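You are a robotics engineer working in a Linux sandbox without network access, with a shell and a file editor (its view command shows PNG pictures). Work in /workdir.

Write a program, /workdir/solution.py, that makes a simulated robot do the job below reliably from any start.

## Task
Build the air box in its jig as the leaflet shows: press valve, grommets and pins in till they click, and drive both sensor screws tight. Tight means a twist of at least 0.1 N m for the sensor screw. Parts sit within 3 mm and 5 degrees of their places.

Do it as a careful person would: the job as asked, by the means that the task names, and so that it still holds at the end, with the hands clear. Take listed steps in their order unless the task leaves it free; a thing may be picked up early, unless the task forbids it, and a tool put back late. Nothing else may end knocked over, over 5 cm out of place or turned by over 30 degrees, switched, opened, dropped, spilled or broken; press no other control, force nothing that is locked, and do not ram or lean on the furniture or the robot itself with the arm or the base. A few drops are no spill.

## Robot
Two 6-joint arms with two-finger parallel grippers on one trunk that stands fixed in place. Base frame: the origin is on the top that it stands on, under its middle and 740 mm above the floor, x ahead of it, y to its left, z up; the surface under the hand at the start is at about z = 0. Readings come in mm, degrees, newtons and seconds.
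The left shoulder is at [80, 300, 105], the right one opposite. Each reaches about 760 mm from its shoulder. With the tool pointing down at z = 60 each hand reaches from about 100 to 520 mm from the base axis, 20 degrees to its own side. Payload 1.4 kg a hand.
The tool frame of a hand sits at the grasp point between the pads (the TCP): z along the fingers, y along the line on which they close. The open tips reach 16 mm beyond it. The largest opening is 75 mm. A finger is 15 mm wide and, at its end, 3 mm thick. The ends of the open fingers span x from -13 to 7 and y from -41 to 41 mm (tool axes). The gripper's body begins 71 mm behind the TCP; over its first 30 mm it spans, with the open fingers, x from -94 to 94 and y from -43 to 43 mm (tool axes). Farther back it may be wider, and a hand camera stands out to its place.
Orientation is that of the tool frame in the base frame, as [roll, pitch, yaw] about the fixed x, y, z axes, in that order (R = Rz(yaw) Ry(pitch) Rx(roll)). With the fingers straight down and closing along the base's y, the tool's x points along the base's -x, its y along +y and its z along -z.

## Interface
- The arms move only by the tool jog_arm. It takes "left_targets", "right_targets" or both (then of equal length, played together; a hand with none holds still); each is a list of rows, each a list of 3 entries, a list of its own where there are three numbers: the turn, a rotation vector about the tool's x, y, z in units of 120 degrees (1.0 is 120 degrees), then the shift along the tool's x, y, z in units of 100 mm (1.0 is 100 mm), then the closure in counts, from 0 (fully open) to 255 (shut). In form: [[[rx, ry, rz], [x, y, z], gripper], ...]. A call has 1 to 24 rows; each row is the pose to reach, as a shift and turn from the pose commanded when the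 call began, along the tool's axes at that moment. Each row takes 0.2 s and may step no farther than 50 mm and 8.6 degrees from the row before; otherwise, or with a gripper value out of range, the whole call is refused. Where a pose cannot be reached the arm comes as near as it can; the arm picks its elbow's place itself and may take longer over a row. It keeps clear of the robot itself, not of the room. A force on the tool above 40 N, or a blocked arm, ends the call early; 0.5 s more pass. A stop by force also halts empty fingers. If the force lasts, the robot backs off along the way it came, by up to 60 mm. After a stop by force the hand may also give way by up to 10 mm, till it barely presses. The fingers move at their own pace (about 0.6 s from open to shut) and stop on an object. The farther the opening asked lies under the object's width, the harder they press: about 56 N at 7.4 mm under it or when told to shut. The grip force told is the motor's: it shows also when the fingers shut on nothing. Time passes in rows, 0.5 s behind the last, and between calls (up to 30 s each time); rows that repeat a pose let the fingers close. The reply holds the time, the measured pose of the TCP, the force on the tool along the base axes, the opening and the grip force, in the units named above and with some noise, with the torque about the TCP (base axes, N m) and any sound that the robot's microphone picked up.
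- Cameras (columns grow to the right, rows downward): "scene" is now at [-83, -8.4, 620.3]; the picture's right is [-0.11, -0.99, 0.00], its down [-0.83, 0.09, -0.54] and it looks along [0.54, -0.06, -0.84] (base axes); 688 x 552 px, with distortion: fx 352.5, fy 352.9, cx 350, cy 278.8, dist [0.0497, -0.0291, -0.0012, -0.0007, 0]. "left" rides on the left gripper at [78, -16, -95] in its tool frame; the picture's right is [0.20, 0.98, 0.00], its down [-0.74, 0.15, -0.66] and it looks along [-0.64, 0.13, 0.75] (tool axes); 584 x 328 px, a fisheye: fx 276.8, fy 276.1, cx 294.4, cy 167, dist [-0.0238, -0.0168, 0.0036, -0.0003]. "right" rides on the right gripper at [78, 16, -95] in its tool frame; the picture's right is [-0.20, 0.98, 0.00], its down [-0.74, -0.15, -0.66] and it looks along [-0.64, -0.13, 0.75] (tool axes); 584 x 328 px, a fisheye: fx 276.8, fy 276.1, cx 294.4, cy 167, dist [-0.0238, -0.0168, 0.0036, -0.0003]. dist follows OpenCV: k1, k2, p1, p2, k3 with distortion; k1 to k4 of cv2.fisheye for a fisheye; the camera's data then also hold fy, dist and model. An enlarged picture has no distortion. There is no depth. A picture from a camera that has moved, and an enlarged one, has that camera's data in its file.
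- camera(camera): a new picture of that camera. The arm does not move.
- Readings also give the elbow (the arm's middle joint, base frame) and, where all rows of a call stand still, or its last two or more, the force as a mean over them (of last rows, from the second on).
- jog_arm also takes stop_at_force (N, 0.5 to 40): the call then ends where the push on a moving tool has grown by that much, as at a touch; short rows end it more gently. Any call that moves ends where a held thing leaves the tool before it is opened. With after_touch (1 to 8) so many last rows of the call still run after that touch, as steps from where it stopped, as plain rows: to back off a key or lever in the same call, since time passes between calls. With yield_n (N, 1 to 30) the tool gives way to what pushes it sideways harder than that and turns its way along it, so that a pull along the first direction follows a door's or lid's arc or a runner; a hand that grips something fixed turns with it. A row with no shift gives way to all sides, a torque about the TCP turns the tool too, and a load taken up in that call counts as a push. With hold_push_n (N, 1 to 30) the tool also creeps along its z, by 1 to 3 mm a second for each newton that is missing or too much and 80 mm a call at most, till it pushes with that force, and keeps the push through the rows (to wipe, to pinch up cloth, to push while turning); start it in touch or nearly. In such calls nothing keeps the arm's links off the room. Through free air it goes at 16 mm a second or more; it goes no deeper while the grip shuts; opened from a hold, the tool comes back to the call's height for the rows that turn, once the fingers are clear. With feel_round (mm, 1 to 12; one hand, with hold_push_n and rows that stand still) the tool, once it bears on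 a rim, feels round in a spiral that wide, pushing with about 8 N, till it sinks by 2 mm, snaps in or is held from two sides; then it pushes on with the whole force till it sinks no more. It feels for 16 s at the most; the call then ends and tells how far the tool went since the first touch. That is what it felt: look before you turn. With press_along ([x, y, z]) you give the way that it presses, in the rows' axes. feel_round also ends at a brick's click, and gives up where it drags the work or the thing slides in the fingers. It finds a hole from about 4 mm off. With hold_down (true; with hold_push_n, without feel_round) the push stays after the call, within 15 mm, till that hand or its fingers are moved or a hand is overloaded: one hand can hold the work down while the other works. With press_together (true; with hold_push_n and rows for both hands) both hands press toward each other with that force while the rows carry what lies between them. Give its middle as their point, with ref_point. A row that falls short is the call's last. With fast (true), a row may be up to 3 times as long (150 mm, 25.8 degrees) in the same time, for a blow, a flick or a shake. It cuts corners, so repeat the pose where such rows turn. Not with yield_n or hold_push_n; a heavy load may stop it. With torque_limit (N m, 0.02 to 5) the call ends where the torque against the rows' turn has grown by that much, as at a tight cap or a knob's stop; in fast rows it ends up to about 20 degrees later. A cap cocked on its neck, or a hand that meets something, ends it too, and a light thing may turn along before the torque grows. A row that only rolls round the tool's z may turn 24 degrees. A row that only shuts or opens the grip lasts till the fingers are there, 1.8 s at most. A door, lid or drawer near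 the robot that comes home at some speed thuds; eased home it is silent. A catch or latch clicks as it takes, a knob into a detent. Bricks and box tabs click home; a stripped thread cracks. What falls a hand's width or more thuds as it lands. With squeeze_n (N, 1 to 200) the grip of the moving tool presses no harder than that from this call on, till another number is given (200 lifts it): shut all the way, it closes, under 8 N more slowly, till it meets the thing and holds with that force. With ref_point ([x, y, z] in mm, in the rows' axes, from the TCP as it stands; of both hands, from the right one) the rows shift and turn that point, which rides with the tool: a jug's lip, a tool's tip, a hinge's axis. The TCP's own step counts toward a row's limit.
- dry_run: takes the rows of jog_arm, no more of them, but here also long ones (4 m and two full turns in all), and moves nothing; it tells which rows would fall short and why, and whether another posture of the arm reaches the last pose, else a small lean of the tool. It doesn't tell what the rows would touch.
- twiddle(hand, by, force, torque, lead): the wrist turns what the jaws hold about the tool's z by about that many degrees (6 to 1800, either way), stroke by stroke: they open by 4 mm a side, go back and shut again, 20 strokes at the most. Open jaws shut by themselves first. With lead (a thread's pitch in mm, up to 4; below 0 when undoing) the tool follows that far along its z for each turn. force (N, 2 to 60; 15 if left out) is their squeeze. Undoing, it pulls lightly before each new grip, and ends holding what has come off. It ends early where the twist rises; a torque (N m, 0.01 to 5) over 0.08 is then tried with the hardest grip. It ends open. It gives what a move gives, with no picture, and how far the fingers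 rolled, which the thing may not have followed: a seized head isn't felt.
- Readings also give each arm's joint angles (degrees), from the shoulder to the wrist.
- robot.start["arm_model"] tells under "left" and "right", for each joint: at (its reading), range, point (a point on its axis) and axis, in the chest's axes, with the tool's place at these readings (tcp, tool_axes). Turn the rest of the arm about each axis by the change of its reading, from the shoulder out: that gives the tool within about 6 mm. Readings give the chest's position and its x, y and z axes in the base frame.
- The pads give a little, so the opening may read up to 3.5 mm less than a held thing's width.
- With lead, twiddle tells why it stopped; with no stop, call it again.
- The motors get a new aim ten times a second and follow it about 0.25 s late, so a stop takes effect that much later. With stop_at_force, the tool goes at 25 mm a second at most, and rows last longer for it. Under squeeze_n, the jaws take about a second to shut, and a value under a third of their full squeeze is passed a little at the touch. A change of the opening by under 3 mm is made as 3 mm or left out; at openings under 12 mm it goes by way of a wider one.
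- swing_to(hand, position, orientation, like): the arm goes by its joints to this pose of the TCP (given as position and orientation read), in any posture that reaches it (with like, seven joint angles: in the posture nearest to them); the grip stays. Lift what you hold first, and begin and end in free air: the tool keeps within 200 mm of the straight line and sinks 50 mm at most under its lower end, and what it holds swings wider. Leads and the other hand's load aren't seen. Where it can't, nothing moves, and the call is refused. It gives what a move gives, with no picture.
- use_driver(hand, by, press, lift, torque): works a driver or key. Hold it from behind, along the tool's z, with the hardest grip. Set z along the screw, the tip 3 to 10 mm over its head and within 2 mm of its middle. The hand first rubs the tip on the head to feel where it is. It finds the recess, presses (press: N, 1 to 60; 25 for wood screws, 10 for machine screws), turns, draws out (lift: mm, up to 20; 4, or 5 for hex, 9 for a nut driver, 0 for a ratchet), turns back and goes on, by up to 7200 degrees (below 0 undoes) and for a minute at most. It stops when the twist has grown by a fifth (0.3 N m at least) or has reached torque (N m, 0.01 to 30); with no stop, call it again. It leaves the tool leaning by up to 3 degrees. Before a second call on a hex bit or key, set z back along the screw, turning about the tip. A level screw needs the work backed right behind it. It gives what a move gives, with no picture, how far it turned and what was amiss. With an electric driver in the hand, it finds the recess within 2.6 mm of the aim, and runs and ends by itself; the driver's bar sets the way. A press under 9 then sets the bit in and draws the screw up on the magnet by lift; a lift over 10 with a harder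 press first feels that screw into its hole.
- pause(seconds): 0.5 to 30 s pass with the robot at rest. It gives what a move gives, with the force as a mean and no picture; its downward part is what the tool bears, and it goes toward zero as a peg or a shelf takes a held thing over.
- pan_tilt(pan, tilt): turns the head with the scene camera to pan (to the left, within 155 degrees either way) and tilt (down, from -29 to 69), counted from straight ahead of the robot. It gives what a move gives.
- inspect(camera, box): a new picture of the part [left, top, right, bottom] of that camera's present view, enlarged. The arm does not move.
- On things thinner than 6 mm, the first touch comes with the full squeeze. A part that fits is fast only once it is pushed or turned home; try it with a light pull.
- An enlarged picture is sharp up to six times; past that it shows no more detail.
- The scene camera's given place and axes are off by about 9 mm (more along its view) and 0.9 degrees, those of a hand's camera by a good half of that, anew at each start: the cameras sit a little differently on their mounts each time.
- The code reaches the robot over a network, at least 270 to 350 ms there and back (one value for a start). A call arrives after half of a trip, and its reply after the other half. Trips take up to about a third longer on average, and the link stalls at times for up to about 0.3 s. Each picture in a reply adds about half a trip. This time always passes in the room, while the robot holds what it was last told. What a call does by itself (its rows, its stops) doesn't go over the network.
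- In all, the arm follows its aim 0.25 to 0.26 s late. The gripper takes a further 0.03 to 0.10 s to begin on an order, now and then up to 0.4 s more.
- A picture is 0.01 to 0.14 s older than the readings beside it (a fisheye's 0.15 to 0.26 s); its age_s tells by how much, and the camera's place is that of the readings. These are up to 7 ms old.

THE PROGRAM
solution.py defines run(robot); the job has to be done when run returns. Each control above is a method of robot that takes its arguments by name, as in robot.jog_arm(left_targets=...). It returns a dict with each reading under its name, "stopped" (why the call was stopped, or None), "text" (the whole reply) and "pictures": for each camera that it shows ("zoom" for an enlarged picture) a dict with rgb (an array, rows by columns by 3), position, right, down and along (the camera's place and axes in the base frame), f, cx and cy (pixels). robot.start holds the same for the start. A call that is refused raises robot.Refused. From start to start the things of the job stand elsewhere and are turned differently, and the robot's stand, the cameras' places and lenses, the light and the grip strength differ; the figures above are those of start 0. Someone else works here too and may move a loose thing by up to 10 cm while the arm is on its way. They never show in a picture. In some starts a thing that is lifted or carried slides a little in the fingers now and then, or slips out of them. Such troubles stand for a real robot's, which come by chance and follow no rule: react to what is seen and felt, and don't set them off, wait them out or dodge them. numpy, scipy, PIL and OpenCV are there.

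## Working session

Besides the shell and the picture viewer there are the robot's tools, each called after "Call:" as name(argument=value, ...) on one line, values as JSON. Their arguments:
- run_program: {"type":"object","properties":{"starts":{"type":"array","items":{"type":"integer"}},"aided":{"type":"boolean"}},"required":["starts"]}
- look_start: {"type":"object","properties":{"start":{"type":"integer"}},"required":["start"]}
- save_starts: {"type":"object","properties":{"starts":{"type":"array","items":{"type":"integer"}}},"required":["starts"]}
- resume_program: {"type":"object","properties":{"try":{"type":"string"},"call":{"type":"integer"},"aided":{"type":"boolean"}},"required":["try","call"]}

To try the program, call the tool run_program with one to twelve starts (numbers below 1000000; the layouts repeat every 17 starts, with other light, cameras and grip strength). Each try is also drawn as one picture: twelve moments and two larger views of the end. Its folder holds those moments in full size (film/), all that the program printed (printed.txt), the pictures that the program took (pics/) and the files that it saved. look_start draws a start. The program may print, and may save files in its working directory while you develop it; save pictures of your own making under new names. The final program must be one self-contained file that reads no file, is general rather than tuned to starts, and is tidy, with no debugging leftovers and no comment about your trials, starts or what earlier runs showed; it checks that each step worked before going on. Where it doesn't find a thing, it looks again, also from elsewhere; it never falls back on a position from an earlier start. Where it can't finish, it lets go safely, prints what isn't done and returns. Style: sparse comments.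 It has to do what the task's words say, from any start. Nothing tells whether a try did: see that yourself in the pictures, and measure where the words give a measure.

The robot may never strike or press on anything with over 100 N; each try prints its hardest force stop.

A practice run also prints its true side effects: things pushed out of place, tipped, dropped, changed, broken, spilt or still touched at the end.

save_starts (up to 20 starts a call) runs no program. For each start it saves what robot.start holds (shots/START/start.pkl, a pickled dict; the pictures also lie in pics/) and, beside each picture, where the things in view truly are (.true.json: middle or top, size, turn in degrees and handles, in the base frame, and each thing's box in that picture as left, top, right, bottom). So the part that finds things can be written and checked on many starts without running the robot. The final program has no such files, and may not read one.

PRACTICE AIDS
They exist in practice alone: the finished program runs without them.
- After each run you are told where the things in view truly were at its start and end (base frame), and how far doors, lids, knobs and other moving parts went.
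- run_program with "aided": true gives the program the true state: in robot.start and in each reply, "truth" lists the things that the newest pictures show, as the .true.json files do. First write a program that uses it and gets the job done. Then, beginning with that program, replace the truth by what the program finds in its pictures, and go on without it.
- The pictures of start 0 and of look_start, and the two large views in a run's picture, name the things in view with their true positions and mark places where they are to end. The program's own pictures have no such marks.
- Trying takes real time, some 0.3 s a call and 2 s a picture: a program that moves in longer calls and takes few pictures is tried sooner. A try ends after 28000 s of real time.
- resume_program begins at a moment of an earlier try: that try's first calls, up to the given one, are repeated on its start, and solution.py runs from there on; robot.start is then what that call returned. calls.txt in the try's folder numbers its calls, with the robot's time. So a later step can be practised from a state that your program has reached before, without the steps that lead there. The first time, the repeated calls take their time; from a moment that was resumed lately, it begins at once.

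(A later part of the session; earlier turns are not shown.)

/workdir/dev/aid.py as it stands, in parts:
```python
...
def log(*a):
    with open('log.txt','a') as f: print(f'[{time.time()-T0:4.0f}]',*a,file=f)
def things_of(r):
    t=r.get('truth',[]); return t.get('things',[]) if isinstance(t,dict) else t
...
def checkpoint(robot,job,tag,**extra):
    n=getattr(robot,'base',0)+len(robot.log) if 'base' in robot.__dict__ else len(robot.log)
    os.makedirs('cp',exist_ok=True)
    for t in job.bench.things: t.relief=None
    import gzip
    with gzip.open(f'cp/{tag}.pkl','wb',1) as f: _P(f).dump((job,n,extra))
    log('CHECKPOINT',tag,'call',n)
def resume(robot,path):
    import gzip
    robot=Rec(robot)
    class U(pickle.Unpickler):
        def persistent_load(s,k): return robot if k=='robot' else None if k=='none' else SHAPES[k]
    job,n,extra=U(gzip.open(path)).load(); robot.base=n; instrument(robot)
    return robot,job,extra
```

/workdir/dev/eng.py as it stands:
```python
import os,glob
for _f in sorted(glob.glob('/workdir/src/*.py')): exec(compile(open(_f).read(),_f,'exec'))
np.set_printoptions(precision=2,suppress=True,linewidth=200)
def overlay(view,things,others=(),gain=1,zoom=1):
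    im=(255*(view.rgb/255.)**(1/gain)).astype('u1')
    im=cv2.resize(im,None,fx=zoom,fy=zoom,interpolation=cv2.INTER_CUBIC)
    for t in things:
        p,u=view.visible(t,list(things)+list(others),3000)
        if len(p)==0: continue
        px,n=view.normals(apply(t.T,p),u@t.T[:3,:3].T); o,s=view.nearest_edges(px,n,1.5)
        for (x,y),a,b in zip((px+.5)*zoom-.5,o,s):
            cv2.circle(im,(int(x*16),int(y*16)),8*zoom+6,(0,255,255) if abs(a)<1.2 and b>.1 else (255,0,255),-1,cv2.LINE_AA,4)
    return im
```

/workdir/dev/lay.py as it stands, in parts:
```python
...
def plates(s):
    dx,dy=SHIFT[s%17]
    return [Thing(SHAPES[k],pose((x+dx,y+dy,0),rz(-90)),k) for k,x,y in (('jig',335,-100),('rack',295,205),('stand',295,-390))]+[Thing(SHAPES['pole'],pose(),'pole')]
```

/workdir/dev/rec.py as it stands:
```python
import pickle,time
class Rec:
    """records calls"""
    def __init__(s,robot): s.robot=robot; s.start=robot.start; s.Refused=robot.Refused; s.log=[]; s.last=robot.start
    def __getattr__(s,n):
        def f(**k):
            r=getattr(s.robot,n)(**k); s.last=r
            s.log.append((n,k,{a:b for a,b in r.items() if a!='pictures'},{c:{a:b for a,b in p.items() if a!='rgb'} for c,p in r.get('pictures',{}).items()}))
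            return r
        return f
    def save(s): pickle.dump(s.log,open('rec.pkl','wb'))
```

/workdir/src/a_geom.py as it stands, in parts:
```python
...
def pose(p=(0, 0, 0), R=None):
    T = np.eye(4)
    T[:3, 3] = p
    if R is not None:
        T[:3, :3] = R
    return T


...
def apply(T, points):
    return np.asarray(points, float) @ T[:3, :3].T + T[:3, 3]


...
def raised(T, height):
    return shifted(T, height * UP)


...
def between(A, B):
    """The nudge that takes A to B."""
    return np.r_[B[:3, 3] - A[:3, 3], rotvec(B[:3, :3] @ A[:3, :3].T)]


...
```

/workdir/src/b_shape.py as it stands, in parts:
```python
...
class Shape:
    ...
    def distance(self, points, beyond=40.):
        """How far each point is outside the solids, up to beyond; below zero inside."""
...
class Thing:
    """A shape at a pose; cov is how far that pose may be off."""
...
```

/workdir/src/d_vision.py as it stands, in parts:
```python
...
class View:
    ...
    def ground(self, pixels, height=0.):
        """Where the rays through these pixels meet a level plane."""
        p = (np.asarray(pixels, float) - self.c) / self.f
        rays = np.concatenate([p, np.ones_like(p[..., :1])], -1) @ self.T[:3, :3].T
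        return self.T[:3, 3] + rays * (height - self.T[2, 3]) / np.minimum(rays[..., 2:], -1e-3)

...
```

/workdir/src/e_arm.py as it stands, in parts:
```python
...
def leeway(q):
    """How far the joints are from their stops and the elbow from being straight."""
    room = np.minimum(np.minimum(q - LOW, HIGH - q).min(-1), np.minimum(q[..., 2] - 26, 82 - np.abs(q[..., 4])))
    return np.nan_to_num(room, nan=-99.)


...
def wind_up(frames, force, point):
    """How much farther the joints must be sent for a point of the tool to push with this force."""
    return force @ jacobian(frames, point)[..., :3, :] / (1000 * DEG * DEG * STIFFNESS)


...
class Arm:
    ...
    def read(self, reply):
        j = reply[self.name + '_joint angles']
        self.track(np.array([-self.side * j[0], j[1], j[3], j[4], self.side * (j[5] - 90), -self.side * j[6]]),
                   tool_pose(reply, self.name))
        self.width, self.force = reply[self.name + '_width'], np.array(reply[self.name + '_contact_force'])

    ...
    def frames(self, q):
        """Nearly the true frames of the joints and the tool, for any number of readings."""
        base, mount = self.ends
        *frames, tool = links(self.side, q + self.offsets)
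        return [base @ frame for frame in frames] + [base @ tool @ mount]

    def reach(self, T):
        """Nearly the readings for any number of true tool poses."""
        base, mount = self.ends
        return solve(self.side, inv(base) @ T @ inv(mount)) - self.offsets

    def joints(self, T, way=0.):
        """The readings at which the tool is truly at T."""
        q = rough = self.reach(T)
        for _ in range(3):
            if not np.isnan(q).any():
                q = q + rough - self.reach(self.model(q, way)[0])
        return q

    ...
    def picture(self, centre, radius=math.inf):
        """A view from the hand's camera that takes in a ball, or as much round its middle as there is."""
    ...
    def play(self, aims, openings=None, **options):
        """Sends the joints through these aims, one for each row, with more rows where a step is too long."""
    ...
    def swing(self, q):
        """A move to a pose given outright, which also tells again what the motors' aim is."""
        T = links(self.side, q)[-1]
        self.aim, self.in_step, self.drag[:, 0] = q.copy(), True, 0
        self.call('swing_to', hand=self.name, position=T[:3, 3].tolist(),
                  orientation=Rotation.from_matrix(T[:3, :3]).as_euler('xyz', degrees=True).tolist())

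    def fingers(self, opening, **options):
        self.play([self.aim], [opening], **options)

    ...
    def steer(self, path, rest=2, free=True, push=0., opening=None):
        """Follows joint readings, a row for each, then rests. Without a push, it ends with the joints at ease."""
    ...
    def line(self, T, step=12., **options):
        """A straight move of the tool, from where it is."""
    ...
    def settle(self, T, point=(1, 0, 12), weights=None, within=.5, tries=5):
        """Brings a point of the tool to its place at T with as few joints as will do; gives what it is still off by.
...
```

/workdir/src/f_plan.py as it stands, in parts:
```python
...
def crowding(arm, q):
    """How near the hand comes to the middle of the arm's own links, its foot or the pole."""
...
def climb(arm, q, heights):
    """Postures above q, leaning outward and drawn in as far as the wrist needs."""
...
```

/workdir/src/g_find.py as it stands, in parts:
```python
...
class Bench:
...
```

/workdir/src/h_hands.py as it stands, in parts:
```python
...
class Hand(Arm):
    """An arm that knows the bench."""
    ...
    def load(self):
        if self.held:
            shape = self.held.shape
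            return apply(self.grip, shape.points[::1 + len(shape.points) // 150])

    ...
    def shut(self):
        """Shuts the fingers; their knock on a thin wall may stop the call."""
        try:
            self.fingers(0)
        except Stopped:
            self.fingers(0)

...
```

```bash
cd /workdir; cut -c1-220 runs/023_start53/log.txt | grep -v settle
```

```text
[   4] [{'centre': [335.0, -195.0, 94.0], 'yaw': -105.0, 'tilt': 1, 'foot_top_z': [85.0, 103.0]}]
[   4] tool [ 334.72 -203.19  109.41] [ 0.01  0.53 -0.85] [-0.    0.85  0.53] q [ -5.22   3.51 115.89  63.8   31.42  79.8 ]
[   8]    turn -18 [-0.56 -0.87 -0.96 -0.78 -0.59  0.8 ] F [ 4.5 -0.5  5.4] M [-0.02, 0.04, 0.07] w 9.5
[  11] [{'centre': [335.0, -195.0, 94.0], 'yaw': -122.0, 'tilt': 1, 'foot_top_z': [85.0, 103.0]}]
[  17]    arc 35 [-1.93  0.36  3.8   0.09  0.33 -0.22] F [-1.5  0.6 -0.4] M [-0.03, -0.03, -0.02] w 19.4
[  30]    turn -18 [-1.04  1.76 -0.24 -0.03 -0.83  1.19] F [ 2.5 -2.1  6.1] M [0.08, -0.1, 0.07] w 9.5
[  34] 0 [{'centre': [335.0, -195.0, 94.0], 'yaw': -133.0, 'tilt': 1, 'foot_top_z': [85.0, 103.0]}]
[  41]    arc 35 [ 0.61  2.08  1.4   0.74  0.41 -0.52] F [-2.1  0.7  0.3] M [0.02, -0.01, -0.08] w 19.4
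[  53]    turn -18 [-0.89  2.08 -0.67 -0.23 -0.9   1.29] F [ 2.6 -1.4  5.1] M [0.12, 0.03, 0.14] w 9.5
[  57] 1 [{'centre': [335.0, -195.0, 94.0], 'yaw': 176.0, 'tilt': 1, 'foot_top_z': [84.0, 103.0]}]
[  65]    arc 35 [-1.78 -1.42  1.38 -0.41  0.76  0.06] F [-0.9  0.7  0.7] M [-0.04, 0.06, 0.03] w 19.4
[  81]    turn -18 [-0.92  1.31 -0.66 -1.06 -1.33  1.31] F [-0.1 -3.5  7.1] M [0.11, -0.01, 0.12] w 9.5
[  84] 2 [{'centre': [335.0, -195.0, 93.0], 'yaw': 123.0, 'tilt': 0, 'foot_top_z': [84.0, 102.0]}]
[  91]    arc 35 [ 1.27  1.11  1.39  0.33 -0.66 -0.15] F [-0.5  1.1  0.6] M [0.08, 0.09, -0.02] w 19.4
[ 104]    turn -18 [-0.6   2.9  -0.84 -0.57 -1.28  1.2 ] F [ 0.7 -2.8  7.9] M [0.19, -0.08, 0.1] w 9.5
[ 108] 3 [{'centre': [335.0, -195.0, 93.0], 'yaw': 71.0, 'tilt': 0, 'foot_top_z': [84.0, 102.0]}]
[ 115]    arc 35 [ 0.31  1.71  0.73  0.67  0.02 -0.4 ] F [-0.1  1.6  1.5] M [0.05, 0.08, -0.05] w 19.4
[ 127]    turn -18 [ 0.06  2.14 -0.97 -0.76 -1.4   1.27] F [ 3.2 -0.7  8. ] M [0.12, 0.01, 0.09] w 9.5
[ 130] 4 [{'centre': [335.0, -195.0, 93.0], 'yaw': 19.0, 'tilt': 0, 'foot_top_z': [84.0, 102.0]}]
[ 136]    arc 35 [-0.75  0.64  0.62 -0.22 -0.04 -0.14] F [-1.4  0.4  1.4] M [0.03, 0.11, -0.08] w 19.4
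[ 150]    turn -18 [-0.03  2.03 -1.03 -0.81 -0.82  1.17] F [ 2.1 -1.8  8.4] M [0.2, -0.04, 0.11] w 9.5
[ 154] 5 [{'centre': [335.0, -195.0, 93.0], 'yaw': -33.0, 'tilt': 0, 'foot_top_z': [84.0, 102.0]}]
[ 161]    arc 35 [-4.05 -2.57  1.   -0.78  1.17 -0.31] F [-3.2  1.6  1.2] M [-0.08, 0.05, -0.06] w 19.7
[ 176]    turn -18 [-0.    1.28 -1.09 -0.58 -1.53  1.76] F [-1.  -2.9  7.4] M [0.12, -0.06, 0.19] w 9.2
[ 180] 6 [{'centre': [335.0, -195.0, 93.0], 'yaw': -85.0, 'tilt': 0, 'foot_top_z': [84.0, 102.0]}]
[ 188]    arc 35 [ 2.35  1.93  0.25  0.63 -0.06 -0.42] F [-1.9  1.2  3.1] M [-0.02, 0.08, 0.0] w 19.4
[ 201]    turn -18 [ 0.14  1.26 -1.06 -0.76 -1.56  1.3 ] F [ 0.4 -1.3  8.7] M [0.17, 0.03, 0.08] w 9.5
[ 204] 7 [{'centre': [335.0, -195.0, 92.0], 'yaw': -137.0, 'tilt': 0, 'foot_top_z': [83.0, 102.0]}]
[ 211]    arc 35 [ 0.88  0.37  0.4  -0.04  0.09 -0.18] F [0.7 1.5 2.7] M [0.07, 0.11, -0.06] w 19.4
[ 221]    turn -18 [-0.01  1.   -1.32 -0.25 -1.6   1.06] F [-0.5 -1.4  9.4] M [0.12, 0.05, 0.16] w 9.5
[ 225] 8 [{'centre': [335.0, -195.0, 92.0], 'yaw': 171.0, 'tilt': 0, 'foot_top_z': [83.0, 101.0]}]
[ 232]    arc 35 [-0.13  0.27  0.61  0.22 -0.31 -0.45] F [-1.6  1.7  2.8] M [0.06, 0.1, -0.06] w 19.4
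[ 241]    turn -18 [ 0.17  1.07 -0.95 -0.37 -1.52  1.45] F [ 1.3 -0.8  8.1] M [0.15, 0.02, 0.13] w 9.5
[ 245] 9 [{'centre': [335.0, -195.0, 92.0], 'yaw': 120.0, 'tilt': 1, 'foot_top_z': [83.0, 101.0]}]
[ 253]    arc 35 [-3.63 -2.53  0.82 -0.69  1.85 -0.67] F [-1.   1.4  3.7] M [-0.14, 0.06, -0.11] w 20.1
[ 269]    turn -18 [ 0.01  1.05 -1.09 -0.45 -1.43  1.53] F [-0.9 -2.5 10.3] M [0.13, 0.01, 0.15] w 9.5
[ 274] 10 [{'centre': [335.0, -195.0, 92.0], 'yaw': 66.0, 'tilt': 0, 'foot_top_z': [83.0, 101.0]}]
[ 281]    arc 35 [ 2.54  1.48 -0.05  0.63 -0.27 -0.91] F [-4.2  2.   3.2] M [0.03, 0.1, -0.05] w 19.4
[ 293]    turn -18 [ 0.22  1.16 -1.42 -0.69 -1.67  1.77] F [-0.7 -2.1 10.4] M [0.17, 0.03, 0.14] w 9.5
[ 297] 11 [{'centre': [335.0, -195.0, 92.0], 'yaw': 15.0, 'tilt': 0, 'foot_top_z': [83.0, 101.0]}]
[ 303]    arc 35 [ 0.66  0.94  0.04 -0.18 -0.06  0.03] F [-2.   2.8  1. ] M [0.06, 0.1, -0.05] w 19.4
[ 313]    turn -18 [ 0.33  0.97 -1.15 -0.46 -2.    1.27] F [0.4 0.4 8.4] M [0.18, 0.06, 0.14] w 9.2
[ 316] 12 [{'centre': [335.0, -195.0, 92.0], 'yaw': -37.0, 'tilt': 0, 'foot_top_z': [83.0, 101.0]}]
[ 323]    arc 35 [-2.2  -2.84  0.66 -0.81  1.1  -0.07] F [2.5 0.3 4.7] M [-0.19, 0.07, -0.02] w 19.4
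[ 335]    turn -18 [-0.8  -1.2  -1.   -1.12 -2.    1.7 ] F [-1.8 -2.4 11.1] M [-0.02, 0.04, 0.2] w 9.5
[ 338] 13 [{'centre': [335.0, -195.0, 92.0], 'yaw': -89.0, 'tilt': 0, 'foot_top_z': [83.0, 101.0]}]
[ 339] CHECKPOINT s12 call 283
```

```bash
cd /workdir; cat > dev/p2.py <<'E'
from lay import *
class R: start=pickle.load(open('/workdir/shots/0/start.pkl','rb'))
def tips(opening):
    pts=[]
    for z in np.r_[15.5,14:-14:-2,-16:-61:-5]:
        back,front,thick=(np.interp(-z,-FINGER[:,0],FINGER[:,k]) for k in (1,2,3))
        pts+=[(x,s*(opening/2+y),z) for x in np.linspace(back,front,6) for y in (0,thick) for s in(-1,1)]
    return np.array(pts)
def tool_at(foot,yaw,lean,off):
    Rr=rz(yaw)@ry(180+lean); low=TIP[np.argmin(TIP@Rr[2])]
    if abs(lean)<8: low=np.array([1,0,15.5])
    return pose(foot-Rr@low+rz(yaw)@(off,0,0),Rr)
for s in (0,2,3,4,5,8,9):
    b=Bench(R); b.things+=plates(s)[:3]; jig=b.one('jig')
    ho=Thing(SHAPES['housing'],jig.T@pose((0,0,12)),'housing'); co=Thing(SHAPES['cover'],ho.T@pose((0,0,63)),'cover'); se=Thing(SHAPES['sensor'],co.T@pose((*SOCKET,65)),'sensor')
    b.things+=[ho,co,se]; g=b.ground(se,co)
    for hole in SCREW_HOLES:
        foot=apply(co.T,(*hole,68.9)); out=[]
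        for name in ('left','right'):
            h=Hand(R,name,b); res=[]
            for lean in range(-50,51,5):
                yaws=np.arange(0,360,3.); T=np.array([tool_at(foot,y,lean,0) for y in yaws]); q=h.reach(T)
                ok=leeway(q)>4
                P=tips(16)
                for i in np.nonzero(ok)[0]:
                    w=apply(T[i],P); w=w[w[:,2]>foot[2]+1.5]; w2=apply(T[i],HAND[HAND[:,4]==2,:3])
                    ok[i]=min(t.shape.distance(apply(inv(t.T),w),8).min() for t in (se,co))>.8 and min(t.shape.distance(apply(inv(t.T),w2),15).min() for t in (se,co))>8 and crowding(h,q[i:i+1])[0]>80
                run=0;best=(0,0)
                for i in range(240):
                    run=run+1 if ok[i%120] else 0
                    best=max(best,(run,i))
                res.append(((best[0]-1)*3,lean,(best[1]-best[0]/2+.5)*3%360))
            out.append(name[0]+' '+' '.join(f'{l}:{a}' for a,l,y in res if a>15))
        print(s,hole[0],'\n     '.join(out))
E
cd dev; time python3 p2.py
```

```text
0 -53 l -50:18
     r -20:18 -15:30 -10:30
0 -5 l -30:36 -25:30
     r -50:114 -45:75 -40:51 -35:51 -30:18 5:18 10:24 15:27 20:30 25:30 30:30
2 -53 l -50:18
     r -20:18 -15:30 -10:48
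2 -5 l 
     r -50:96 -45:60 -40:36 -35:36 -30:18 -10:33 0:51 5:36 10:36 15:33 20:36 25:36 30:36
3 -53 l -15:21 -10:33 0:24
     r 
3 -5 l -50:75 -45:39 -20:33 -15:36 -10:54 -5:33 0:72 5:42 10:30 15:33 20:33 25:36 30:39
     r 
4 -53 l 
     r -15:21 -10:33 0:24
4 -5 l 
     r -50:75 -45:39 -20:33 -15:36 -10:54 -5:33 0:72 5:42 10:30 15:33 20:33 25:36 30:39
5 -53 l 0:24 5:30
     r 
5 -5 l -50:57 -45:27 -30:27 -25:36 -20:51 -15:57 -10:75 -5:51 0:48 5:36 25:36 30:36 35:18 40:21 45:21
     r -50:87 -45:60
8 -53 l -50:18
     r 
8 -5 l -50:36 -45:27 -30:36 -25:48 -20:66 -15:63 -10:66 20:18 25:27 30:30 35:27 40:27 45:27
     r -50:126 -45:87 -40:54 -35:54 -30:18
9 -53 l -50:18
     r -20:18 -15:30 -10:48
9 -5 l -30:36
     r -50:108 -45:72 -40:48 -35:48 -30:18 -10:21 0:39 5:42 10:27 15:36 20:36 25:39 30:36
real	0m14.479s
user	0m14.287s
sys	0m0.335s
```

```bash
cd /workdir; cat > dev/stk.py <<'E'
from aid import *
def full(robot,name):
    return [(t['centre'],t['yaw'],t['tilt'],t['foot_top_z']) for t in things_of(robot.inspect(camera='scene',box=[0,0,688,552])) if t['name'].endswith(name) and t['centre'][2]>40]
def tool_at(foot,yaw,lean,x):
    """the screw's axis meets the tip's end at tool x; the lowest corner is level with foot"""
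    Rr=rz(yaw)@ry(180+lean); p=foot-Rr@(x,0,15.5)
    p[2]+=foot[2]-(p+TIP@Rr.T)[:,2].min()
    return pose(p,Rr)
def stroke(hand,path,push,opening,**k):
    """path runs from the start of the turn to its end; the hand is at its end"""
    way=np.sign(np.diff(path,axis=0)); way=np.vstack([way[:1],way])
    fwd=[q+hand.lag(w)+p for q,w,p in zip(path,way,push)]
    back=[q+hand.lag(-w)+p for q,w,p in zip(path[:-1],way[1:],push)][::-1]
    aims=[hand.aim]+back+[back[-1]]*2+fwd[1:]+[fwd[-1]]*2
    hand.play(aims,[opening]*(len(back)+2)+[0]*(len(fwd)+2),**k)
E
cat > dev/sol_x3.py <<'E'
import sys; sys.path.insert(0,'/workdir/dev')
from stk import *
import traceback
def run(robot):
    robot,job,ex=resume(robot,'/workdir/runs/023_start53/cp/s12.pkl'); b=job.bench; hand=ex['hand']; part=ex['part']
    try:
        foot=apply(b.one('cover').T,(*SCREW_HOLES[1],68.4))
        hand.fingers(17)
        T=np.array([tool_at(foot,y,20,-2) for y in np.linspace(-90+30,-90-18,7)])
        path=np.array([hand.joints(t) for t in T]); log(leeway(path),between(hand.T,T[-1]))
        push=[wind_up(hand.frames(q),-4*UP,foot) for q in path]
        hand.line(raised(T[-1],3),free=False)
        for k in range(45):
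            stroke(hand,path,push,17)
            log(k,between(T[-1],hand.T),'F',hand.force,'M',robot.last['right_moment'],'w',hand.width,full(robot,'screw') if k%3==0 or k>25 else '')
            checkpoint(robot,job,f's{k}',hand=hand,part=part) if k%5==0 else 0
    except Exception as e: log(traceback.format_exc()[-900:])
    robot.save()
E
cp dev/sol_x3.py solution.py
```

```text
(no output)
```

Call:
resume_program(try="023_start53", call=283, aided=true)

```text
start 53: the program ran to its end; ended at 645 s after 21 calls; force stops 1, the hardest at 41 N; side effects: ab sensor is still touched; ab screw is still touched; picture: runs/024_start53/film.png
truly, at the start (base frame, mm): compact housing middle [482.0, 95.0, 35.0], turned -90.0 degrees; panel filter middle [515.0, -200.0, 29.0], turned 173.0 degrees; compact cover middle [495.0, -563.0, 39.0], turned 176.0 degrees; plug-in sensor middle [255.0, -156.0, 36.0], turned 83.0 degrees; drain valve middle [351.0, -34.0, 9.0], turned -47.0 degrees; mount grommet middle [85.0, 87.0, 11.0], turned -66.0 degrees; mount grommet middle [85.0, -2.0, 11.0], turned 173.0 degrees; mount grommet middle [118.0, -54.0, 11.0], turned -170.0 degrees; locking pin middle [164.0, -137.0, 8.0], turned -137.0 degrees; locking pin middle [228.0, 25.0, 8.0], turned 67.0 degrees; locking pin middle [222.0, -58.0, 8.0], turned 67.0 degrees; locking pin middle [326.0, -192.0, 20.0], turned 152.0 degrees; sensor screw middle [380.0, -196.0, 16.0], turned -28.0 degrees; sensor screw middle [189.0, -327.0, 4.0], turned -174.0 degrees; stubby screwdriver middle [296.0, -555.0, 66.0], turned -87.0 degrees; notebook middle [700.0, 300.0, 7.0], turned -81.0 degrees
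truly, at the end (base frame, mm): compact housing middle [482.0, 95.0, 35.0], turned -90.0 degrees; panel filter middle [515.0, -199.0, 29.0], turned 173.0 degrees; compact cover middle [335.0, -200.0, 63.0], turned -90.0 degrees; plug-in sensor middle [328.0, -171.0, 89.0], turned -91.0 degrees; drain valve middle [351.0, -34.0, 9.0], turned -47.0 degrees; mount grommet middle [85.0, 87.0, 11.0], turned -66.0 degrees; mount grommet middle [85.0, -2.0, 11.0], turned 173.0 degrees; mount grommet middle [118.0, -54.0, 11.0], turned -170.0 degrees; locking pin middle [164.0, -137.0, 8.0], turned -137.0 degrees; locking pin middle [228.0, 25.0, 8.0], turned 67.0 degrees; locking pin middle [222.0, -58.0, 8.0], turned 67.0 degrees; locking pin middle [167.0, -64.0, 8.0], turned -180.0 degrees; sensor screw middle [335.0, -195.0, 90.0], turned 73.0 degrees; sensor screw middle [189.0, -327.0, 4.0], turned -174.0 degrees; stubby screwdriver middle [296.0, -555.0, 66.0], turned -87.0 degrees; leaflet middle [737.0, -125.0, 133.0], turned -87.0 degrees
```

```bash
cd /workdir; cut -c1-200 runs/024_start53/log.txt | grep -v settle | sed -E 's/ +/ /g'
```

```text
[ 316] [11.04 14.11 17.24 20.39 23.49 19.28 9.92] [ -1.7 7.65 -1.1 -10.4 7.31 -1.68]
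[ 328] 0 [ 1.12 -0.32 0.47 -0.4 -1.71 1.13] F [-1.1 -1.4 9.4] M [0.13, 0.01, 0.11] w 9.5 [([335.0, -195.0, 92.0], -131.0, 0, [82.0, 101.0])]
[ 328] CHECKPOINT s0 call 287
[ 337] 1 [ 0.82 -0.34 0.01 -0.41 -1.8 1.24] F [-0.9 -0.7 9.3] M [0.12, 0.02, 0.13] w 9.5 
[ 347] 2 [ 1.06 -0.5 0.46 -0.48 -1.51 1.17] F [-0.9 -1.2 10.2] M [0.1, -0.04, 0.14] w 9.2 
[ 357] 3 [ 0.82 -0.31 0.12 -0.37 -1.83 1.1 ] F [-0.7 -1.2 10.3] M [0.12, 0.01, 0.1] w 9.5 [([335.0, -195.0, 91.0], 101.0, 0, [82.0, 100.0])]
[ 367] 4 [ 0.94 0.13 0.45 -0.25 -1.68 1.42] F [-1.1 -0.4 10.2] M [0.1, -0.01, 0.14] w 9.5 
[ 376] 5 [ 1.13 0.33 0.35 -0.43 -1.65 1. ] F [-1.3 -2.1 11.5] M [0.15, 0.0, 0.14] w 9.5 
[ 376] CHECKPOINT s5 call 293
[ 387] 6 [ 0.82 0.62 0.28 -0.31 -1.56 1.1 ] F [-2.2 -2.8 11.1] M [0.11, -0.02, 0.12] w 9.5 [([335.0, -195.0, 91.0], -27.0, 0, [82.0, 100.0])]
[ 397] 7 [ 0.58 0.66 0.13 -0.38 -1.83 1.57] F [-1.4 -1.1 10.4] M [0.1, 0.01, 0.1] w 9.5 
[ 406] 8 [ 0.66 -0.29 0.36 -0.65 -1.77 0.97] F [-1.2 -0.9 9.8] M [0.14, 0.11, 0.1] w 9.5 
[ 418] 9 [ 0.82 0.28 0.48 -0.49 -1.82 1.36] F [-1.8 -2.3 9.7] M [0.08, -0.1, 0.11] w 9.5 [([335.0, -195.0, 91.0], -149.0, 1, [81.0, 100.0])]
[ 427] 10 [ 0.59 0.43 0.25 -0.42 -1.88 1.32] F [-2.1 -0.8 9.5] M [0.09, 0.05, 0.13] w 9.5 
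[ 427] CHECKPOINT s10 call 300
[ 436] 11 [ 0.54 0.49 0.45 -0.32 -1.93 1.45] F [-0.7 -1.7 9.8] M [0.03, 0.05, 0.12] w 9.5 
[ 447] 12 [ 0.8 0.52 0.4 -0.31 -1.51 1.37] F [-0.4 -1.1 9.7] M [0.1, -0.04, 0.11] w 9.5 [([335.0, -195.0, 90.0], 91.0, 0, [81.0, 99.0])]
[ 456] TEXT ['stops so far: 1, the hardest at 41 N', 'stopped in row 19 (right hand): the force on the tool passed its limit at 41 N (the readings are from after the stop); the commanded pose is n
[ 456] Traceback (most recent call last):
 File "solution.py", line 14, in run
 stroke(hand,path,push,17)
 ~~~~~~^^^^^^^^^^^^^^^^^^^
 File "/workdir/dev/stk.py", line 15, in stroke
 hand.play(aims,[opening]*(len(back)+2)+[0]*(len(fwd)+2),**k)
 ~~~~~~~~~^^^^^^^^^^^^^^^^^^^^^^^^^^^^^^^^^^^^^^^^^^^^^^^^^^^
 File "/workdir/src/e_arm.py", line 254, in play
 self.call('jog_arm', **{self.name + '_targets': targets}, **options)
 ~~~~~~~~~^^^^^^^^^^^^^^^^^^^^^^^^^^^^^^^^^^^^^^^^^^^^^^^^^^^^^^^^^^^
 File "/workdir/dev/aid.py", line 73, in c
 try: call(s,control,**k)
 ~~~~^^^^^^^^^^^^^^^
 File "/workdir/src/e_arm.py", line 236, in call
 raise Stopped(reply['stopped'] or 'out of reach')
eng.Stopped: stopped in row 19 (right hand): the force on the tool passed its limit at 41 N (the readings are from after the stop); the commanded pose is now the measured one
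```

```bash
cd /workdir; python3 - <<'E'
s=open('dev/sol_x3.py').read()
s=s.replace("-90+30,-90-18,7)","-90+30,-90-18,8)").replace("-4*UP","-2.5*UP").replace("range(45)","range(48)")
s=s.replace("""            stroke(hand,path,push,17)
""","""            try: stroke(hand,path,push,17)
            except Stopped:
                hand.fingers(17); hand.swing(hand.q); hand.line(T[-1],free=False); continue
""").replace("k%3==0 or k>25","k%6==0 or k>30")
open('dev/sol_x3.py','w').write(s)
E
cp dev/sol_x3.py solution.py
```

```text
(no output)
```

Call:
resume_program(try="023_start53", call=283, aided=true)

```text
start 53: the program ran to its end; ended at 846 s after 73 calls; force stops 0; side effects: ab screw is still touched; picture: runs/025_start53/film.png
truly, at the start (base frame, mm): compact housing middle [482.0, 95.0, 35.0], turned -90.0 degrees; panel filter middle [515.0, -200.0, 29.0], turned 173.0 degrees; compact cover middle [495.0, -563.0, 39.0], turned 176.0 degrees; plug-in sensor middle [255.0, -156.0, 36.0], turned 83.0 degrees; drain valve middle [351.0, -34.0, 9.0], turned -47.0 degrees; mount grommet middle [85.0, 87.0, 11.0], turned -66.0 degrees; mount grommet middle [85.0, -2.0, 11.0], turned 173.0 degrees; mount grommet middle [118.0, -54.0, 11.0], turned -170.0 degrees; locking pin middle [164.0, -137.0, 8.0], turned -137.0 degrees; locking pin middle [228.0, 25.0, 8.0], turned 67.0 degrees; locking pin middle [222.0, -58.0, 8.0], turned 67.0 degrees; locking pin middle [326.0, -192.0, 20.0], turned 152.0 degrees; sensor screw middle [380.0, -196.0, 16.0], turned -28.0 degrees; sensor screw middle [189.0, -327.0, 4.0], turned -174.0 degrees; stubby screwdriver middle [296.0, -555.0, 66.0], turned -87.0 degrees; notebook middle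 [700.0, 300.0, 7.0], turned -81.0 degrees
truly, at the end (base frame, mm): compact housing middle [482.0, 95.0, 35.0], turned -90.0 degrees; panel filter middle [515.0, -199.0, 29.0], turned 173.0 degrees; compact cover middle [335.0, -200.0, 63.0], turned -90.0 degrees; plug-in sensor middle [328.0, -171.0, 89.0], turned -92.0 degrees; drain valve middle [351.0, -34.0, 9.0], turned -47.0 degrees; mount grommet middle [85.0, 87.0, 11.0], turned -66.0 degrees; mount grommet middle [85.0, -2.0, 11.0], turned 173.0 degrees; mount grommet middle [118.0, -54.0, 11.0], turned -170.0 degrees; locking pin middle [164.0, -137.0, 8.0], turned -137.0 degrees; locking pin middle [228.0, 25.0, 8.0], turned 67.0 degrees; locking pin middle [222.0, -58.0, 8.0], turned 67.0 degrees; locking pin middle [167.0, -64.0, 8.0], turned -180.0 degrees; sensor screw middle [335.0, -195.0, 88.0], turned -91.0 degrees; sensor screw middle [189.0, -327.0, 4.0], turned -174.0 degrees; stubby screwdriver middle [296.0, -555.0, 66.0], turned -87.0 degrees; leaflet middle [737.0, -125.0, 133.0], turned -87.0 degrees
```

```bash
cd /workdir; cut -c1-200 runs/025_start53/log.txt | grep -v settle | sed -E 's/ +/ /g'
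```

```text
[ 3] [11.04 13.67 16.35 19.04 21.72 24.36 17.97 9.92] [ -1.47 7.76 -1.09 -10.4 7.28 -1.67]
[ 14] 0 [ 1.08 -0.81 0.2 -0.59 -1.41 1.16] F [-0.4 -0.7 9.2] M [0.05, -0.02, 0.1] w 9.5 [([335.0, -195.0, 91.0], -132.0, 0, [82.0, 100.0])]
[ 14] CHECKPOINT s0 call 287
[ 21] 1 [ 0.82 -0.39 0.07 -0.47 -1.79 1.49] F [-0.7 -1.6 8. ] M [0.06, -0.05, 0.1] w 9.2 
[ 29] 2 [ 0.66 0.25 0.2 -0.16 -1.71 1.66] F [-1.6 -0.4 8.8] M [0.1, -0.06, 0.12] w 9.5 
[ 38] 3 [ 1.31 -0.38 0.55 -0.51 -1.62 1.46] F [-1.5 -1. 8.2] M [0.06, -0.02, 0.13] w 9.2 
[ 48] 4 [ 0.83 0.02 0.3 -0.35 -1.7 1.63] F [-1. -1.1 8.5] M [0.04, -0.06, 0.11] w 9.2 
[ 58] 5 [ 0.73 0.28 0.23 -0.24 -1.69 1.63] F [-2.7 -1.7 8.6] M [0.09, -0.16, 0.11] w 9.5 
[ 58] CHECKPOINT s5 call 292
[ 70] 6 [ 0.79 -0.05 0.34 -0.35 -1.69 1.49] F [-1.4 -2. 8.4] M [0.06, -0.05, 0.11] w 9.5 [([335.0, -195.0, 91.0], -32.0, 0, [82.0, 100.0])]
[ 80] 7 [ 0.78 -0.03 0.32 -0.38 -1.82 1.68] F [-1.4 -1.8 9.4] M [0.09, -0.11, 0.13] w 9.5 
[ 90] 8 [ 0.7 -0.39 0.39 -0.44 -1.76 1.24] F [-0.3 -1.6 9.4] M [0.06, 0.04, 0.12] w 9.5 
[ 100] 9 [ 0.65 0.18 0.5 -0.29 -1.75 1.7 ] F [-1.5 -1. 9.1] M [0.03, -0.11, 0.13] w 9.5 
[ 110] 10 [ 0.63 -0.18 0.39 -0.39 -1.79 1.43] F [-0.8 -1.8 8.1] M [0.11, -0.01, 0.11] w 9.5 
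[ 110] CHECKPOINT s10 call 298
[ 122] 11 [ 0.92 -0.22 0.67 -0.43 -1.75 1.54] F [ 0.3 -0.6 7. ] M [0.06, -0.1, 0.1] w 9.5 
[ 133] 12 [ 1.21 -0.55 0.7 -0.6 -1.55 1.2 ] F [-1.2 -0.9 8.2] M [0.05, -0.03, 0.08] w 9.5 [([335.0, -195.0, 90.0], 65.0, 0, [81.0, 99.0])]
[ 144] 13 [ 0.98 -0.47 0.66 -0.58 -1.64 1.3 ] F [-0.3 -0.8 8.3] M [0.06, -0.06, 0.11] w 9.5 
[ 153] 14 [ 0.72 -0.26 0.37 -0.5 -1.79 1.38] F [-0.4 -1.4 8.3] M [0.09, -0.05, 0.08] w 9.5 
[ 162] 15 [ 0.71 0.03 0.46 -0.45 -1.79 1.76] F [-1.5 -1.1 7.6] M [0.03, -0.04, 0.12] w 9.5 
[ 162] CHECKPOINT s15 call 304
[ 171] 16 [ 0.26 0.24 0.37 -0.24 -1.88 1.61] F [-1.4 -0.6 8.6] M [0.07, -0.04, 0.11] w 9.5 
[ 182] 17 [ 1.19 -0.37 0.67 -0.53 -1.72 1.36] F [-1.5 -0.8 8.2] M [0.04, -0.03, 0.12] w 9.5 
[ 195] 18 [ 0.93 -0.4 0.51 -0.54 -1.82 1.41] F [-1.3 -1.4 8.9] M [0.1, -0.11, 0.11] w 9.5 [([335.0, -195.0, 89.0], 169.0, 0, [80.0, 98.0])]
[ 206] 19 [ 0.94 -0.35 0.5 -0.53 -1.8 1.46] F [-0.2 -0.9 8.2] M [0.05, -0.01, 0.09] w 9.5 
[ 217] 20 [ 0.93 -0.62 0.56 -0.61 -1.7 1.33] F [-0.3 -1.8 8.2] M [0.07, 0.0, 0.11] w 9.5 
[ 217] CHECKPOINT s20 call 310
[ 227] 21 [ 0.52 0.34 0.41 -0.14 -1.8 1.6 ] F [-1.5 -1.2 9.1] M [0.04, -0.06, 0.12] w 9.5 
[ 238] 22 [ 1. -0.17 0.72 -0.38 -1.79 1.57] F [-1.4 -0.9 8.2] M [0.06, -0.05, 0.11] w 9.5 
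[ 249] 23 [ 0.73 -0.01 0.55 -0.3 -1.92 1.62] F [-1.2 -0.7 8.4] M [0.1, -0.06, 0.11] w 9.5 
[ 261] 24 [ 0.77 -0.38 0.54 -0.46 -1.92 1.58] F [-0.3 -2. 8.5] M [0.04, -0.07, 0.1] w 9.2 [([335.0, -195.0, 89.0], -83.0, 0, [80.0, 98.0])]
[ 271] 25 [ 0.43 0.29 0.41 -0.1 -1.83 1.59] F [-0.9 0.2 8.8] M [0.07, 0.0, 0.1] w 9.5 
[ 271] CHECKPOINT s25 call 316
[ 281] 26 [ 0.99 -0.08 0.7 -0.26 -1.81 1.46] F [-1.1 -0.5 8.8] M [0.08, -0.03, 0.08] w 9.2 
[ 292] 27 [ 0.56 -0. 0.32 -0.19 -1.78 1.4 ] F [-1.1 -0.5 9.1] M [0.03, -0.02, 0.11] w 9.5 
[ 302] 28 [ 1. -0.36 0.64 -0.35 -1.78 1.31] F [-0.2 -1.2 10.1] M [0.03, 0.02, 0.14] w 9.2 
[ 313] 29 [ 0.79 0.25 0.78 -0.14 -1.73 1.6 ] F [-0.6 -0.4 8.8] M [0.11, -0.03, 0.09] w 9.2 
[ 325] 30 [ 0.83 -0.09 0.4 -0.6 -1.82 1.28] F [-1.3 -1.1 8.5] M [0.06, 0.0, 0.1] w 9.2 [([335.0, -195.0, 88.0], 22.0, 0, [79.0, 97.0])]
[ 325] CHECKPOINT s30 call 322
[ 337] 31 [ 0.4 0.32 0.46 -0.34 -1.86 1.58] F [-1.5 -1.9 9.1] M [0.06, -0.12, 0.13] w 9.2 [([335.0, -195.0, 88.0], -20.0, 0, [79.0, 97.0])]
[ 349] 32 [ 0.84 -0.13 0.46 -0.5 -1.82 1.31] F [-0.9 -1.5 8.7] M [0.09, 0.0, 0.12] w 9.5 [([335.0, -195.0, 88.0], -63.0, 0, [79.0, 97.0])]
[ 361] 33 [-0. -0.54 0.27 -0.21 -1.66 1.22] F [-1.4 -1.7 9. ] M [0.1, -0.03, 0.1] w 8.8 [([335.0, -195.0, 88.0], -85.0, 0, [79.0, 97.0])]
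[ 372] 34 [ 0.52 -0.81 0.57 -0.34 -1.73 1.17] F [-0.9 -2.2 8.9] M [0.1, -0.03, 0.12] w 8.8 [([335.0, -195.0, 88.0], -88.0, 0, [79.0, 97.0])]
[ 383] 35 [ 0.67 -1.05 0.6 -0.43 -1.74 1.09] F [-1.9 -0.9 9.3] M [0.06, 0.08, 0.14] w 8.8 [([335.0, -195.0, 88.0], -89.0, 0, [79.0, 97.0])]
[ 383] CHECKPOINT s35 call 332
[ 393] 36 [ 0.48 -1.08 0.68 -0.44 -1.83 1.15] F [-1. -2. 9.] M [0.08, -0.05, 0.14] w 8.8 [([335.0, -195.0, 88.0], -90.0, 0, [79.0, 97.0])]
[ 401] 37 [ 0.84 -0.92 0.95 -0.44 -1.82 1.38] F [-2.7 -1.8 7.6] M [0.12, -0.08, 0.15] w 8.8 [([335.0, -195.0, 88.0], -90.0, 0, [79.0, 97.0])]
[ 411] 38 [ 0.28 -0.75 0.49 -0.31 -1.89 1.17] F [-1.9 -1.6 10. ] M [0.11, 0.07, 0.18] w 8.8 [([335.0, -195.0, 88.0], -91.0, 0, [79.0, 97.0])]
[ 421] 39 [ 0.65 -1.06 0.78 -0.41 -1.75 1. ] F [-1.2 -1.5 8.7] M [0.07, 0.03, 0.17] w 8.8 [([335.0, -195.0, 88.0], -90.0, 0, [79.0, 97.0])]
[ 432] 40 [ 0.81 -1.41 0.77 -0.58 -1.84 1.09] F [-0.5 -2.6 8.8] M [0.08, -0.04, 0.16] w 8.8 [([335.0, -195.0, 88.0], -91.0, 0, [79.0, 97.0])]
[ 432] CHECKPOINT s40 call 342
[ 442] 41 [ 0.68 -0.96 0.83 -0.4 -1.76 1.18] F [-1.4 -1.8 9.6] M [0.11, 0.04, 0.19] w 8.8 [([335.0, -195.0, 88.0], -91.0, 0, [79.0, 97.0])]
[ 452] 42 [ 0.57 -0.97 0.7 -0.41 -1.87 1.25] F [-2. -1.9 8.5] M [0.06, -0.02, 0.18] w 8.8 [([335.0, -195.0, 88.0], -91.0, 0, [79.0, 97.0])]
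[ 464] 43 [ 0.9 -0.85 1.03 -0.62 -1.77 1.3 ] F [-1.6 -2.3 8.6] M [0.11, -0.08, 0.2] w 8.8 [([335.0, -195.0, 88.0], -91.0, 0, [79.0, 97.0])]
[ 475] 44 [ 0.67 -0.77 0.85 -0.56 -1.88 1.3 ] F [-2.1 -2. 9.4] M [0.1, 0.03, 0.15] w 8.8 [([335.0, -195.0, 88.0], -91.0, 0, [79.0, 97.0])]
[ 485] 45 [ 0.18 -0.23 0.52 -0.36 -1.99 1.49] F [-1.3 -1.6 9.8] M [0.09, 0.04, 0.2] w 8.8 [([335.0, -195.0, 88.0], -91.0, 0, [79.0, 97.0])]
[ 485] CHECKPOINT s45 call 352
[ 496] 46 [ 0.86 -1.04 0.83 -0.71 -1.99 1.45] F [-1.3 -2. 8.8] M [0.11, -0.05, 0.2] w 9.2 [([335.0, -195.0, 88.0], -91.0, 0, [79.0, 97.0])]
[ 507] 47 [ 0.53 -0.77 0.65 -0.56 -1.93 1.32] F [-1.2 -2. 9.1] M [0.09, 0.09, 0.17] w 8.8 [([335.0, -195.0, 88.0], -91.0, 0, [79.0, 97.0])]
```

```bash
cd /workdir; cat > dev/sol_x4.py <<'E'
import sys; sys.path.insert(0,'/workdir/dev')
from stk import *
import traceback
def run(robot):
    robot,job,ex=resume(robot,'/workdir/runs/025_start53/cp/s40.pkl'); b=job.bench; hand=ex['hand']; part=ex['part']
    try:
        foot=apply(b.one('cover').T,(*SCREW_HOLES[1],68.4))
        for lean,x in ((20,-2),(20,-4),(10,-1),(0,1)):
            hand.fingers(17)
            T=np.array([tool_at(foot,y,lean,x) for y in np.linspace(-90+20,-90-10,6)])
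            path=np.array([hand.joints(t) for t in T]); log('lean',lean,x,leeway(path).min())
            push=[wind_up(hand.frames(q),-2.5*UP,foot) for q in path]
            hand.line(raised(T[-1],1),free=False)
            way=np.sign(np.diff(path,axis=0)); way=np.vstack([way[:1],way])
            fwd=[q+hand.lag(w)+p for q,w,p in zip(path,way,push)]
            back=[q+hand.lag(-w)+p for q,w,p in zip(path[:-1],way[1:],push)][::-1]
            for w,lim in ((16,0),(0,0),(0,0),(0,.1),(0,.2),(0,.3)):
                try:
                    hand.play([hand.aim]+back+[back[-1]]*2,[17]*(len(back)+2)+[w])
                    m0=robot.last['right_moment']
                    hand.play(fwd[1:],**(dict(torque_limit=lim) if lim else {}))
                    log(w,lim,between(T[-1],hand.T),'F',hand.force,'M',m0,robot.last['right_moment'],'w',hand.width,robot.last['right_gripper_force'],full(robot,'screw')[0][1] if not w else '')
                except Stopped:
                    log(w,lim,'stopped',between(T[-1],hand.T),robot.last['right_moment'],full(robot,'screw')[0][1])
                    hand.fingers(17); hand.swing(hand.q); hand.line(T[-1],free=False)
        hand.fingers(17); hand.steer(climb(hand,hand.q,[10,20,30])[1:]); hand.picture(foot,30)
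    except Exception as e: log(traceback.format_exc()[-900:])
    robot.save()
E
cp dev/sol_x4.py solution.py
```

```text
(no output)
```

Call:
resume_program(try="025_start53", call=342, aided=true)

```text
start 53: the program ran to its end; ended at 986 s after 94 calls; force stops 0; side effects: none; picture: runs/026_start53/film.png
truly, at the start (base frame, mm): compact housing middle [482.0, 95.0, 35.0], turned -90.0 degrees; panel filter middle [515.0, -200.0, 29.0], turned 173.0 degrees; compact cover middle [495.0, -563.0, 39.0], turned 176.0 degrees; plug-in sensor middle [255.0, -156.0, 36.0], turned 83.0 degrees; drain valve middle [351.0, -34.0, 9.0], turned -47.0 degrees; mount grommet middle [85.0, 87.0, 11.0], turned -66.0 degrees; mount grommet middle [85.0, -2.0, 11.0], turned 173.0 degrees; mount grommet middle [118.0, -54.0, 11.0], turned -170.0 degrees; locking pin middle [164.0, -137.0, 8.0], turned -137.0 degrees; locking pin middle [228.0, 25.0, 8.0], turned 67.0 degrees; locking pin middle [222.0, -58.0, 8.0], turned 67.0 degrees; locking pin middle [326.0, -192.0, 20.0], turned 152.0 degrees; sensor screw middle [380.0, -196.0, 16.0], turned -28.0 degrees; sensor screw middle [189.0, -327.0, 4.0], turned -174.0 degrees; stubby screwdriver middle [296.0, -555.0, 66.0], turned -87.0 degrees; notebook middle [700.0, 300.0, 7.0], turned -81.0 degrees
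truly, at the end (base frame, mm): compact housing middle [482.0, 95.0, 35.0], turned -90.0 degrees; panel filter middle [515.0, -199.0, 29.0], turned 173.0 degrees; compact cover middle [335.0, -200.0, 63.0], turned -90.0 degrees; plug-in sensor middle [328.0, -171.0, 89.0], turned -92.0 degrees; drain valve middle [351.0, -34.0, 9.0], turned -47.0 degrees; mount grommet middle [85.0, 87.0, 11.0], turned -66.0 degrees; mount grommet middle [85.0, -2.0, 11.0], turned 173.0 degrees; mount grommet middle [118.0, -54.0, 11.0], turned -170.0 degrees; locking pin middle [164.0, -137.0, 8.0], turned -137.0 degrees; locking pin middle [228.0, 25.0, 8.0], turned 67.0 degrees; locking pin middle [222.0, -58.0, 8.0], turned 67.0 degrees; locking pin middle [167.0, -64.0, 8.0], turned -180.0 degrees; sensor screw middle [335.0, -195.0, 88.0], turned -126.0 degrees; sensor screw middle [189.0, -327.0, 4.0], turned -174.0 degrees; leaflet middle [737.0, -125.0, 133.0], turned -87.0 degrees
```

```bash
cd /workdir; cut -c1-240 runs/026_start53/log.txt | grep -v settle | sed -E 's/ +/ /g'
```

```text
[ 433] lean 20 -2 14.893379843787145
[ 443] 16 0 [ 2.65 -0.68 0.54 -0.47 -2.52 2.14] F [ 0.7 -1.8 8.6] M [0.12, 0.12, -0.13] [0.1, 0.19, 0.05] w 17.3 1.3 
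[ 452] 0 0 [ 0.01 0.05 0.67 -0.45 -2.37 3.39] F [-0.4 -0.6 8.5] M [0.09, 0.16, -0.12] [0.1, 0.16, 0.19] w 9.2 56.0 -92.0
[ 463] 0 0 [-0.13 0.79 0.65 -0.64 -2.3 3.34] F [-0.4 -1.4 7.9] M [0.07, 0.13, -0.1] [0.1, 0.09, 0.3] w 9.2 56.4 -93.0
[ 470] TEXT ['stopped in row 3 (right hand): the torque grew by the amount asked; the commanded pose is now the measured one']
[ 472] 0 0.1 stopped [-0.02 3.41 1.5 1.59 -0.5 27.52] [0.02, -0.05, -0.14] -93.0
[ 483] TEXT ['stopped in row 4 (right hand): the torque grew by the amount asked; the commanded pose is now the measured one']
[ 485] 0 0.2 stopped [ 1.37 1.65 1.36 0.79 -0.71 25.02] [0.03, -0.09, -0.11] -93.0
[ 503] 0 0.3 [-0.03 -0.09 0.44 -0.77 -1.86 3.29] F [-0.1 -2.1 9.4] M [0.1, 0.14, -0.12] [0.08, 0.1, 0.25] w 9.2 56.1 -94.0
[ 507] lean 20 -4 15.034688872617195
[ 516] 16 0 [-1.84 -2.64 0.93 -1.41 -1.09 1.8 ] F [ 1.6 -2. 6.8] M [0.08, -0.01, -0.09] [-0.01, 0.09, 0.07] w 17.3 0.6 
[ 525] 0 0 [-1.4 -3.67 0.69 -1.98 -1.58 2.54] F [ 2.9 -3. 6.1] M [0.06, -0.12, -0.11] [-0.01, 0.12, 0.18] w 9.2 56.1 -94.0
[ 533] 0 0 [-1.11 -0.37 0.84 -1.08 -1.62 2.87] F [ 2.7 -0.8 5.8] M [0.07, -0.05, -0.11] [0.04, 0.06, 0.25] w 9.2 56.1 -95.0
[ 541] TEXT ['stopped in row 4 (right hand): the torque grew by the amount asked; the commanded pose is now the measured one']
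[ 542] 0 0.1 stopped [-0.43 1.76 1.66 0.6 -0.71 26.14] [-0.07, 0.04, -0.1] -95.0
[ 553] TEXT ['stopped in row 4 (right hand): the torque grew by the amount asked; the commanded pose is now the measured one']
[ 554] 0 0.2 stopped [-0.02 1.26 1.76 0.46 -0.86 22.48] [-0.06, -0.02, -0.13] -100.0
[ 567] 0 0.3 [-0.83 0.91 0.83 -0.77 -1.27 2.33] F [ 3.7 -1. 3.5] M [0.08, -0.07, -0.1] [0.04, 0.05, 0.12] w 8.8 56.0 -122.0
[ 569] lean 10 -1 13.866690406743501
[ 577] 16 0 [-0.01 -3.7 0.36 -1.52 -1.26 1.72] F [ 3.2 -2. 5.3] M [0.05, -0.04, -0.08] [0.05, 0.1, 0.09] w 17.0 0.6 
[ 585] TEXT ['stopped in row 6 (right hand): the held thing left the tool; the commanded pose is now the measured one']
[ 586] 0 0 stopped [ 2.66 -9.25 -0.49 -3.2 -2.06 1.31] [0.07, 0.04, -0.04] -126.0
[ 600] 0 0 [ 2.86 -10.39 -0.79 -3.22 -2. 1.29] F [ 1.8 -3.6 7.1] M [-0.02, -0.1, -0.05] [0.02, -0.03, 0.04] w 0.0 42.9 -126.0
[ 609] 0 0.1 [ 6. -8.86 -0.41 -2.81 -2.28 0.79] F [ 3.6 -2.6 4.7] M [0.07, -0.05, -0.06] [0.05, 0.03, 0.09] w 0.0 42.7 -126.0
[ 618] 0 0.2 [ 7.75 -7.16 -0.46 -2.43 -2.53 0.76] F [ 3.6 -1.9 5.3] M [0.04, -0.07, -0.09] [0.04, 0.09, 0.07] w 0.0 43.2 -126.0
[ 624] 0 0.3 [ 9.36 -5.14 0.03 -2.03 -2.98 1.35] F [ 3. -1.6 5.2] M [-0.02, 0.06, -0.07] [0.04, -0.04, 0.04] w 0.0 43.7 -126.0
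[ 626] lean 0 1 8.395064792462406
[ 632] 16 0 [14.98 2.21 1.4 0.92 -3.82 0.87] F [ 5.9 -2.4 3.5] M [-0.04, 0.0, -0.13] [-0.04, 0.03, 0.08] w 16.7 0.1 
[ 639] 0 0 [ 9.07 3.57 0.91 1.28 -2.18 1.28] F [ 4.4 -1.3 2.8] M [0.09, 0.02, -0.07] [-0.07, -0.05, 0.04] w 0.0 43.1 -126.0
[ 647] 0 0 [ 8.89 5.14 0.8 1.5 -2.26 1.57] F [ 4.8 -1.5 4.9] M [0.15, -0.05, -0.07] [-0.09, -0.02, 0.06] w 0.0 43.1 -126.0
[ 657] 0 0.1 [ 9.32 4.89 0.88 1.57 -2.35 1.27] F [ 4.9 -1.8 3.4] M [0.11, -0.05, -0.05] [-0.07, -0.04, 0.08] w 0.0 43.0 -126.0
[ 663] 0 0.2 [ 9.17 5.12 0.98 1.65 -2.22 0.59] F [ 4.2 -1. 2.8] M [0.08, 0.05, 0.0] [-0.07, -0.04, 0.09] w 0.0 43.4 -126.0
[ 670] 0 0.3 [ 8.73 4.94 1.16 1.56 -2.28 1.68] F [ 5.7 -0.7 3.2] M [0.12, -0.05, -0.06] [-0.03, -0.07, 0.05] w 0.0 42.9 -126.0
```

```bash
cd /workdir; cat > dev/sol_x4.py <<'E'
import sys; sys.path.insert(0,'/workdir/dev')
from stk import *
import traceback
def run(robot):
    robot,job,ex=resume(robot,'/workdir/runs/025_start53/cp/s40.pkl'); b=job.bench; hand=ex['hand']; part=ex['part']
    try:
        foot=apply(b.one('cover').T,(*SCREW_HOLES[1],68.4))
        for lean,x in ((8,-1),)*5:
            hand.fingers(18)
            T=np.array([tool_at(foot,y,lean,x) for y in np.linspace(-90+25,-90-11,7)])
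            path=np.array([hand.joints(t) for t in T])
            push=[wind_up(hand.frames(q),-1*UP,foot) for q in path]
            hand.line(raised(hand.T,4),free=False); hand.line(raised(T[0],4)); hand.settle(raised(T[0],4),tries=3); hand.line(raised(T[0],-.5),free=False)
            hand.shut(); log('lean',lean,x,between(T[0],hand.T),hand.width)
            for q,t,p in zip(path[1:],T[1:],push):
                try: hand.play([q+hand.lag(np.sign(path[-1]-path[0]))+p])
                except Stopped: hand.swing(hand.q); break
                m=robot.last['right_moment']; 
                log(between(t,hand.T),'F',hand.force,'M',m,'w',hand.width,full(robot,'screw')[0][1])
    except Exception as e: log(traceback.format_exc()[-900:])
    robot.save()
E
cp dev/sol_x4.py solution.py
```

```text
(no output)
```

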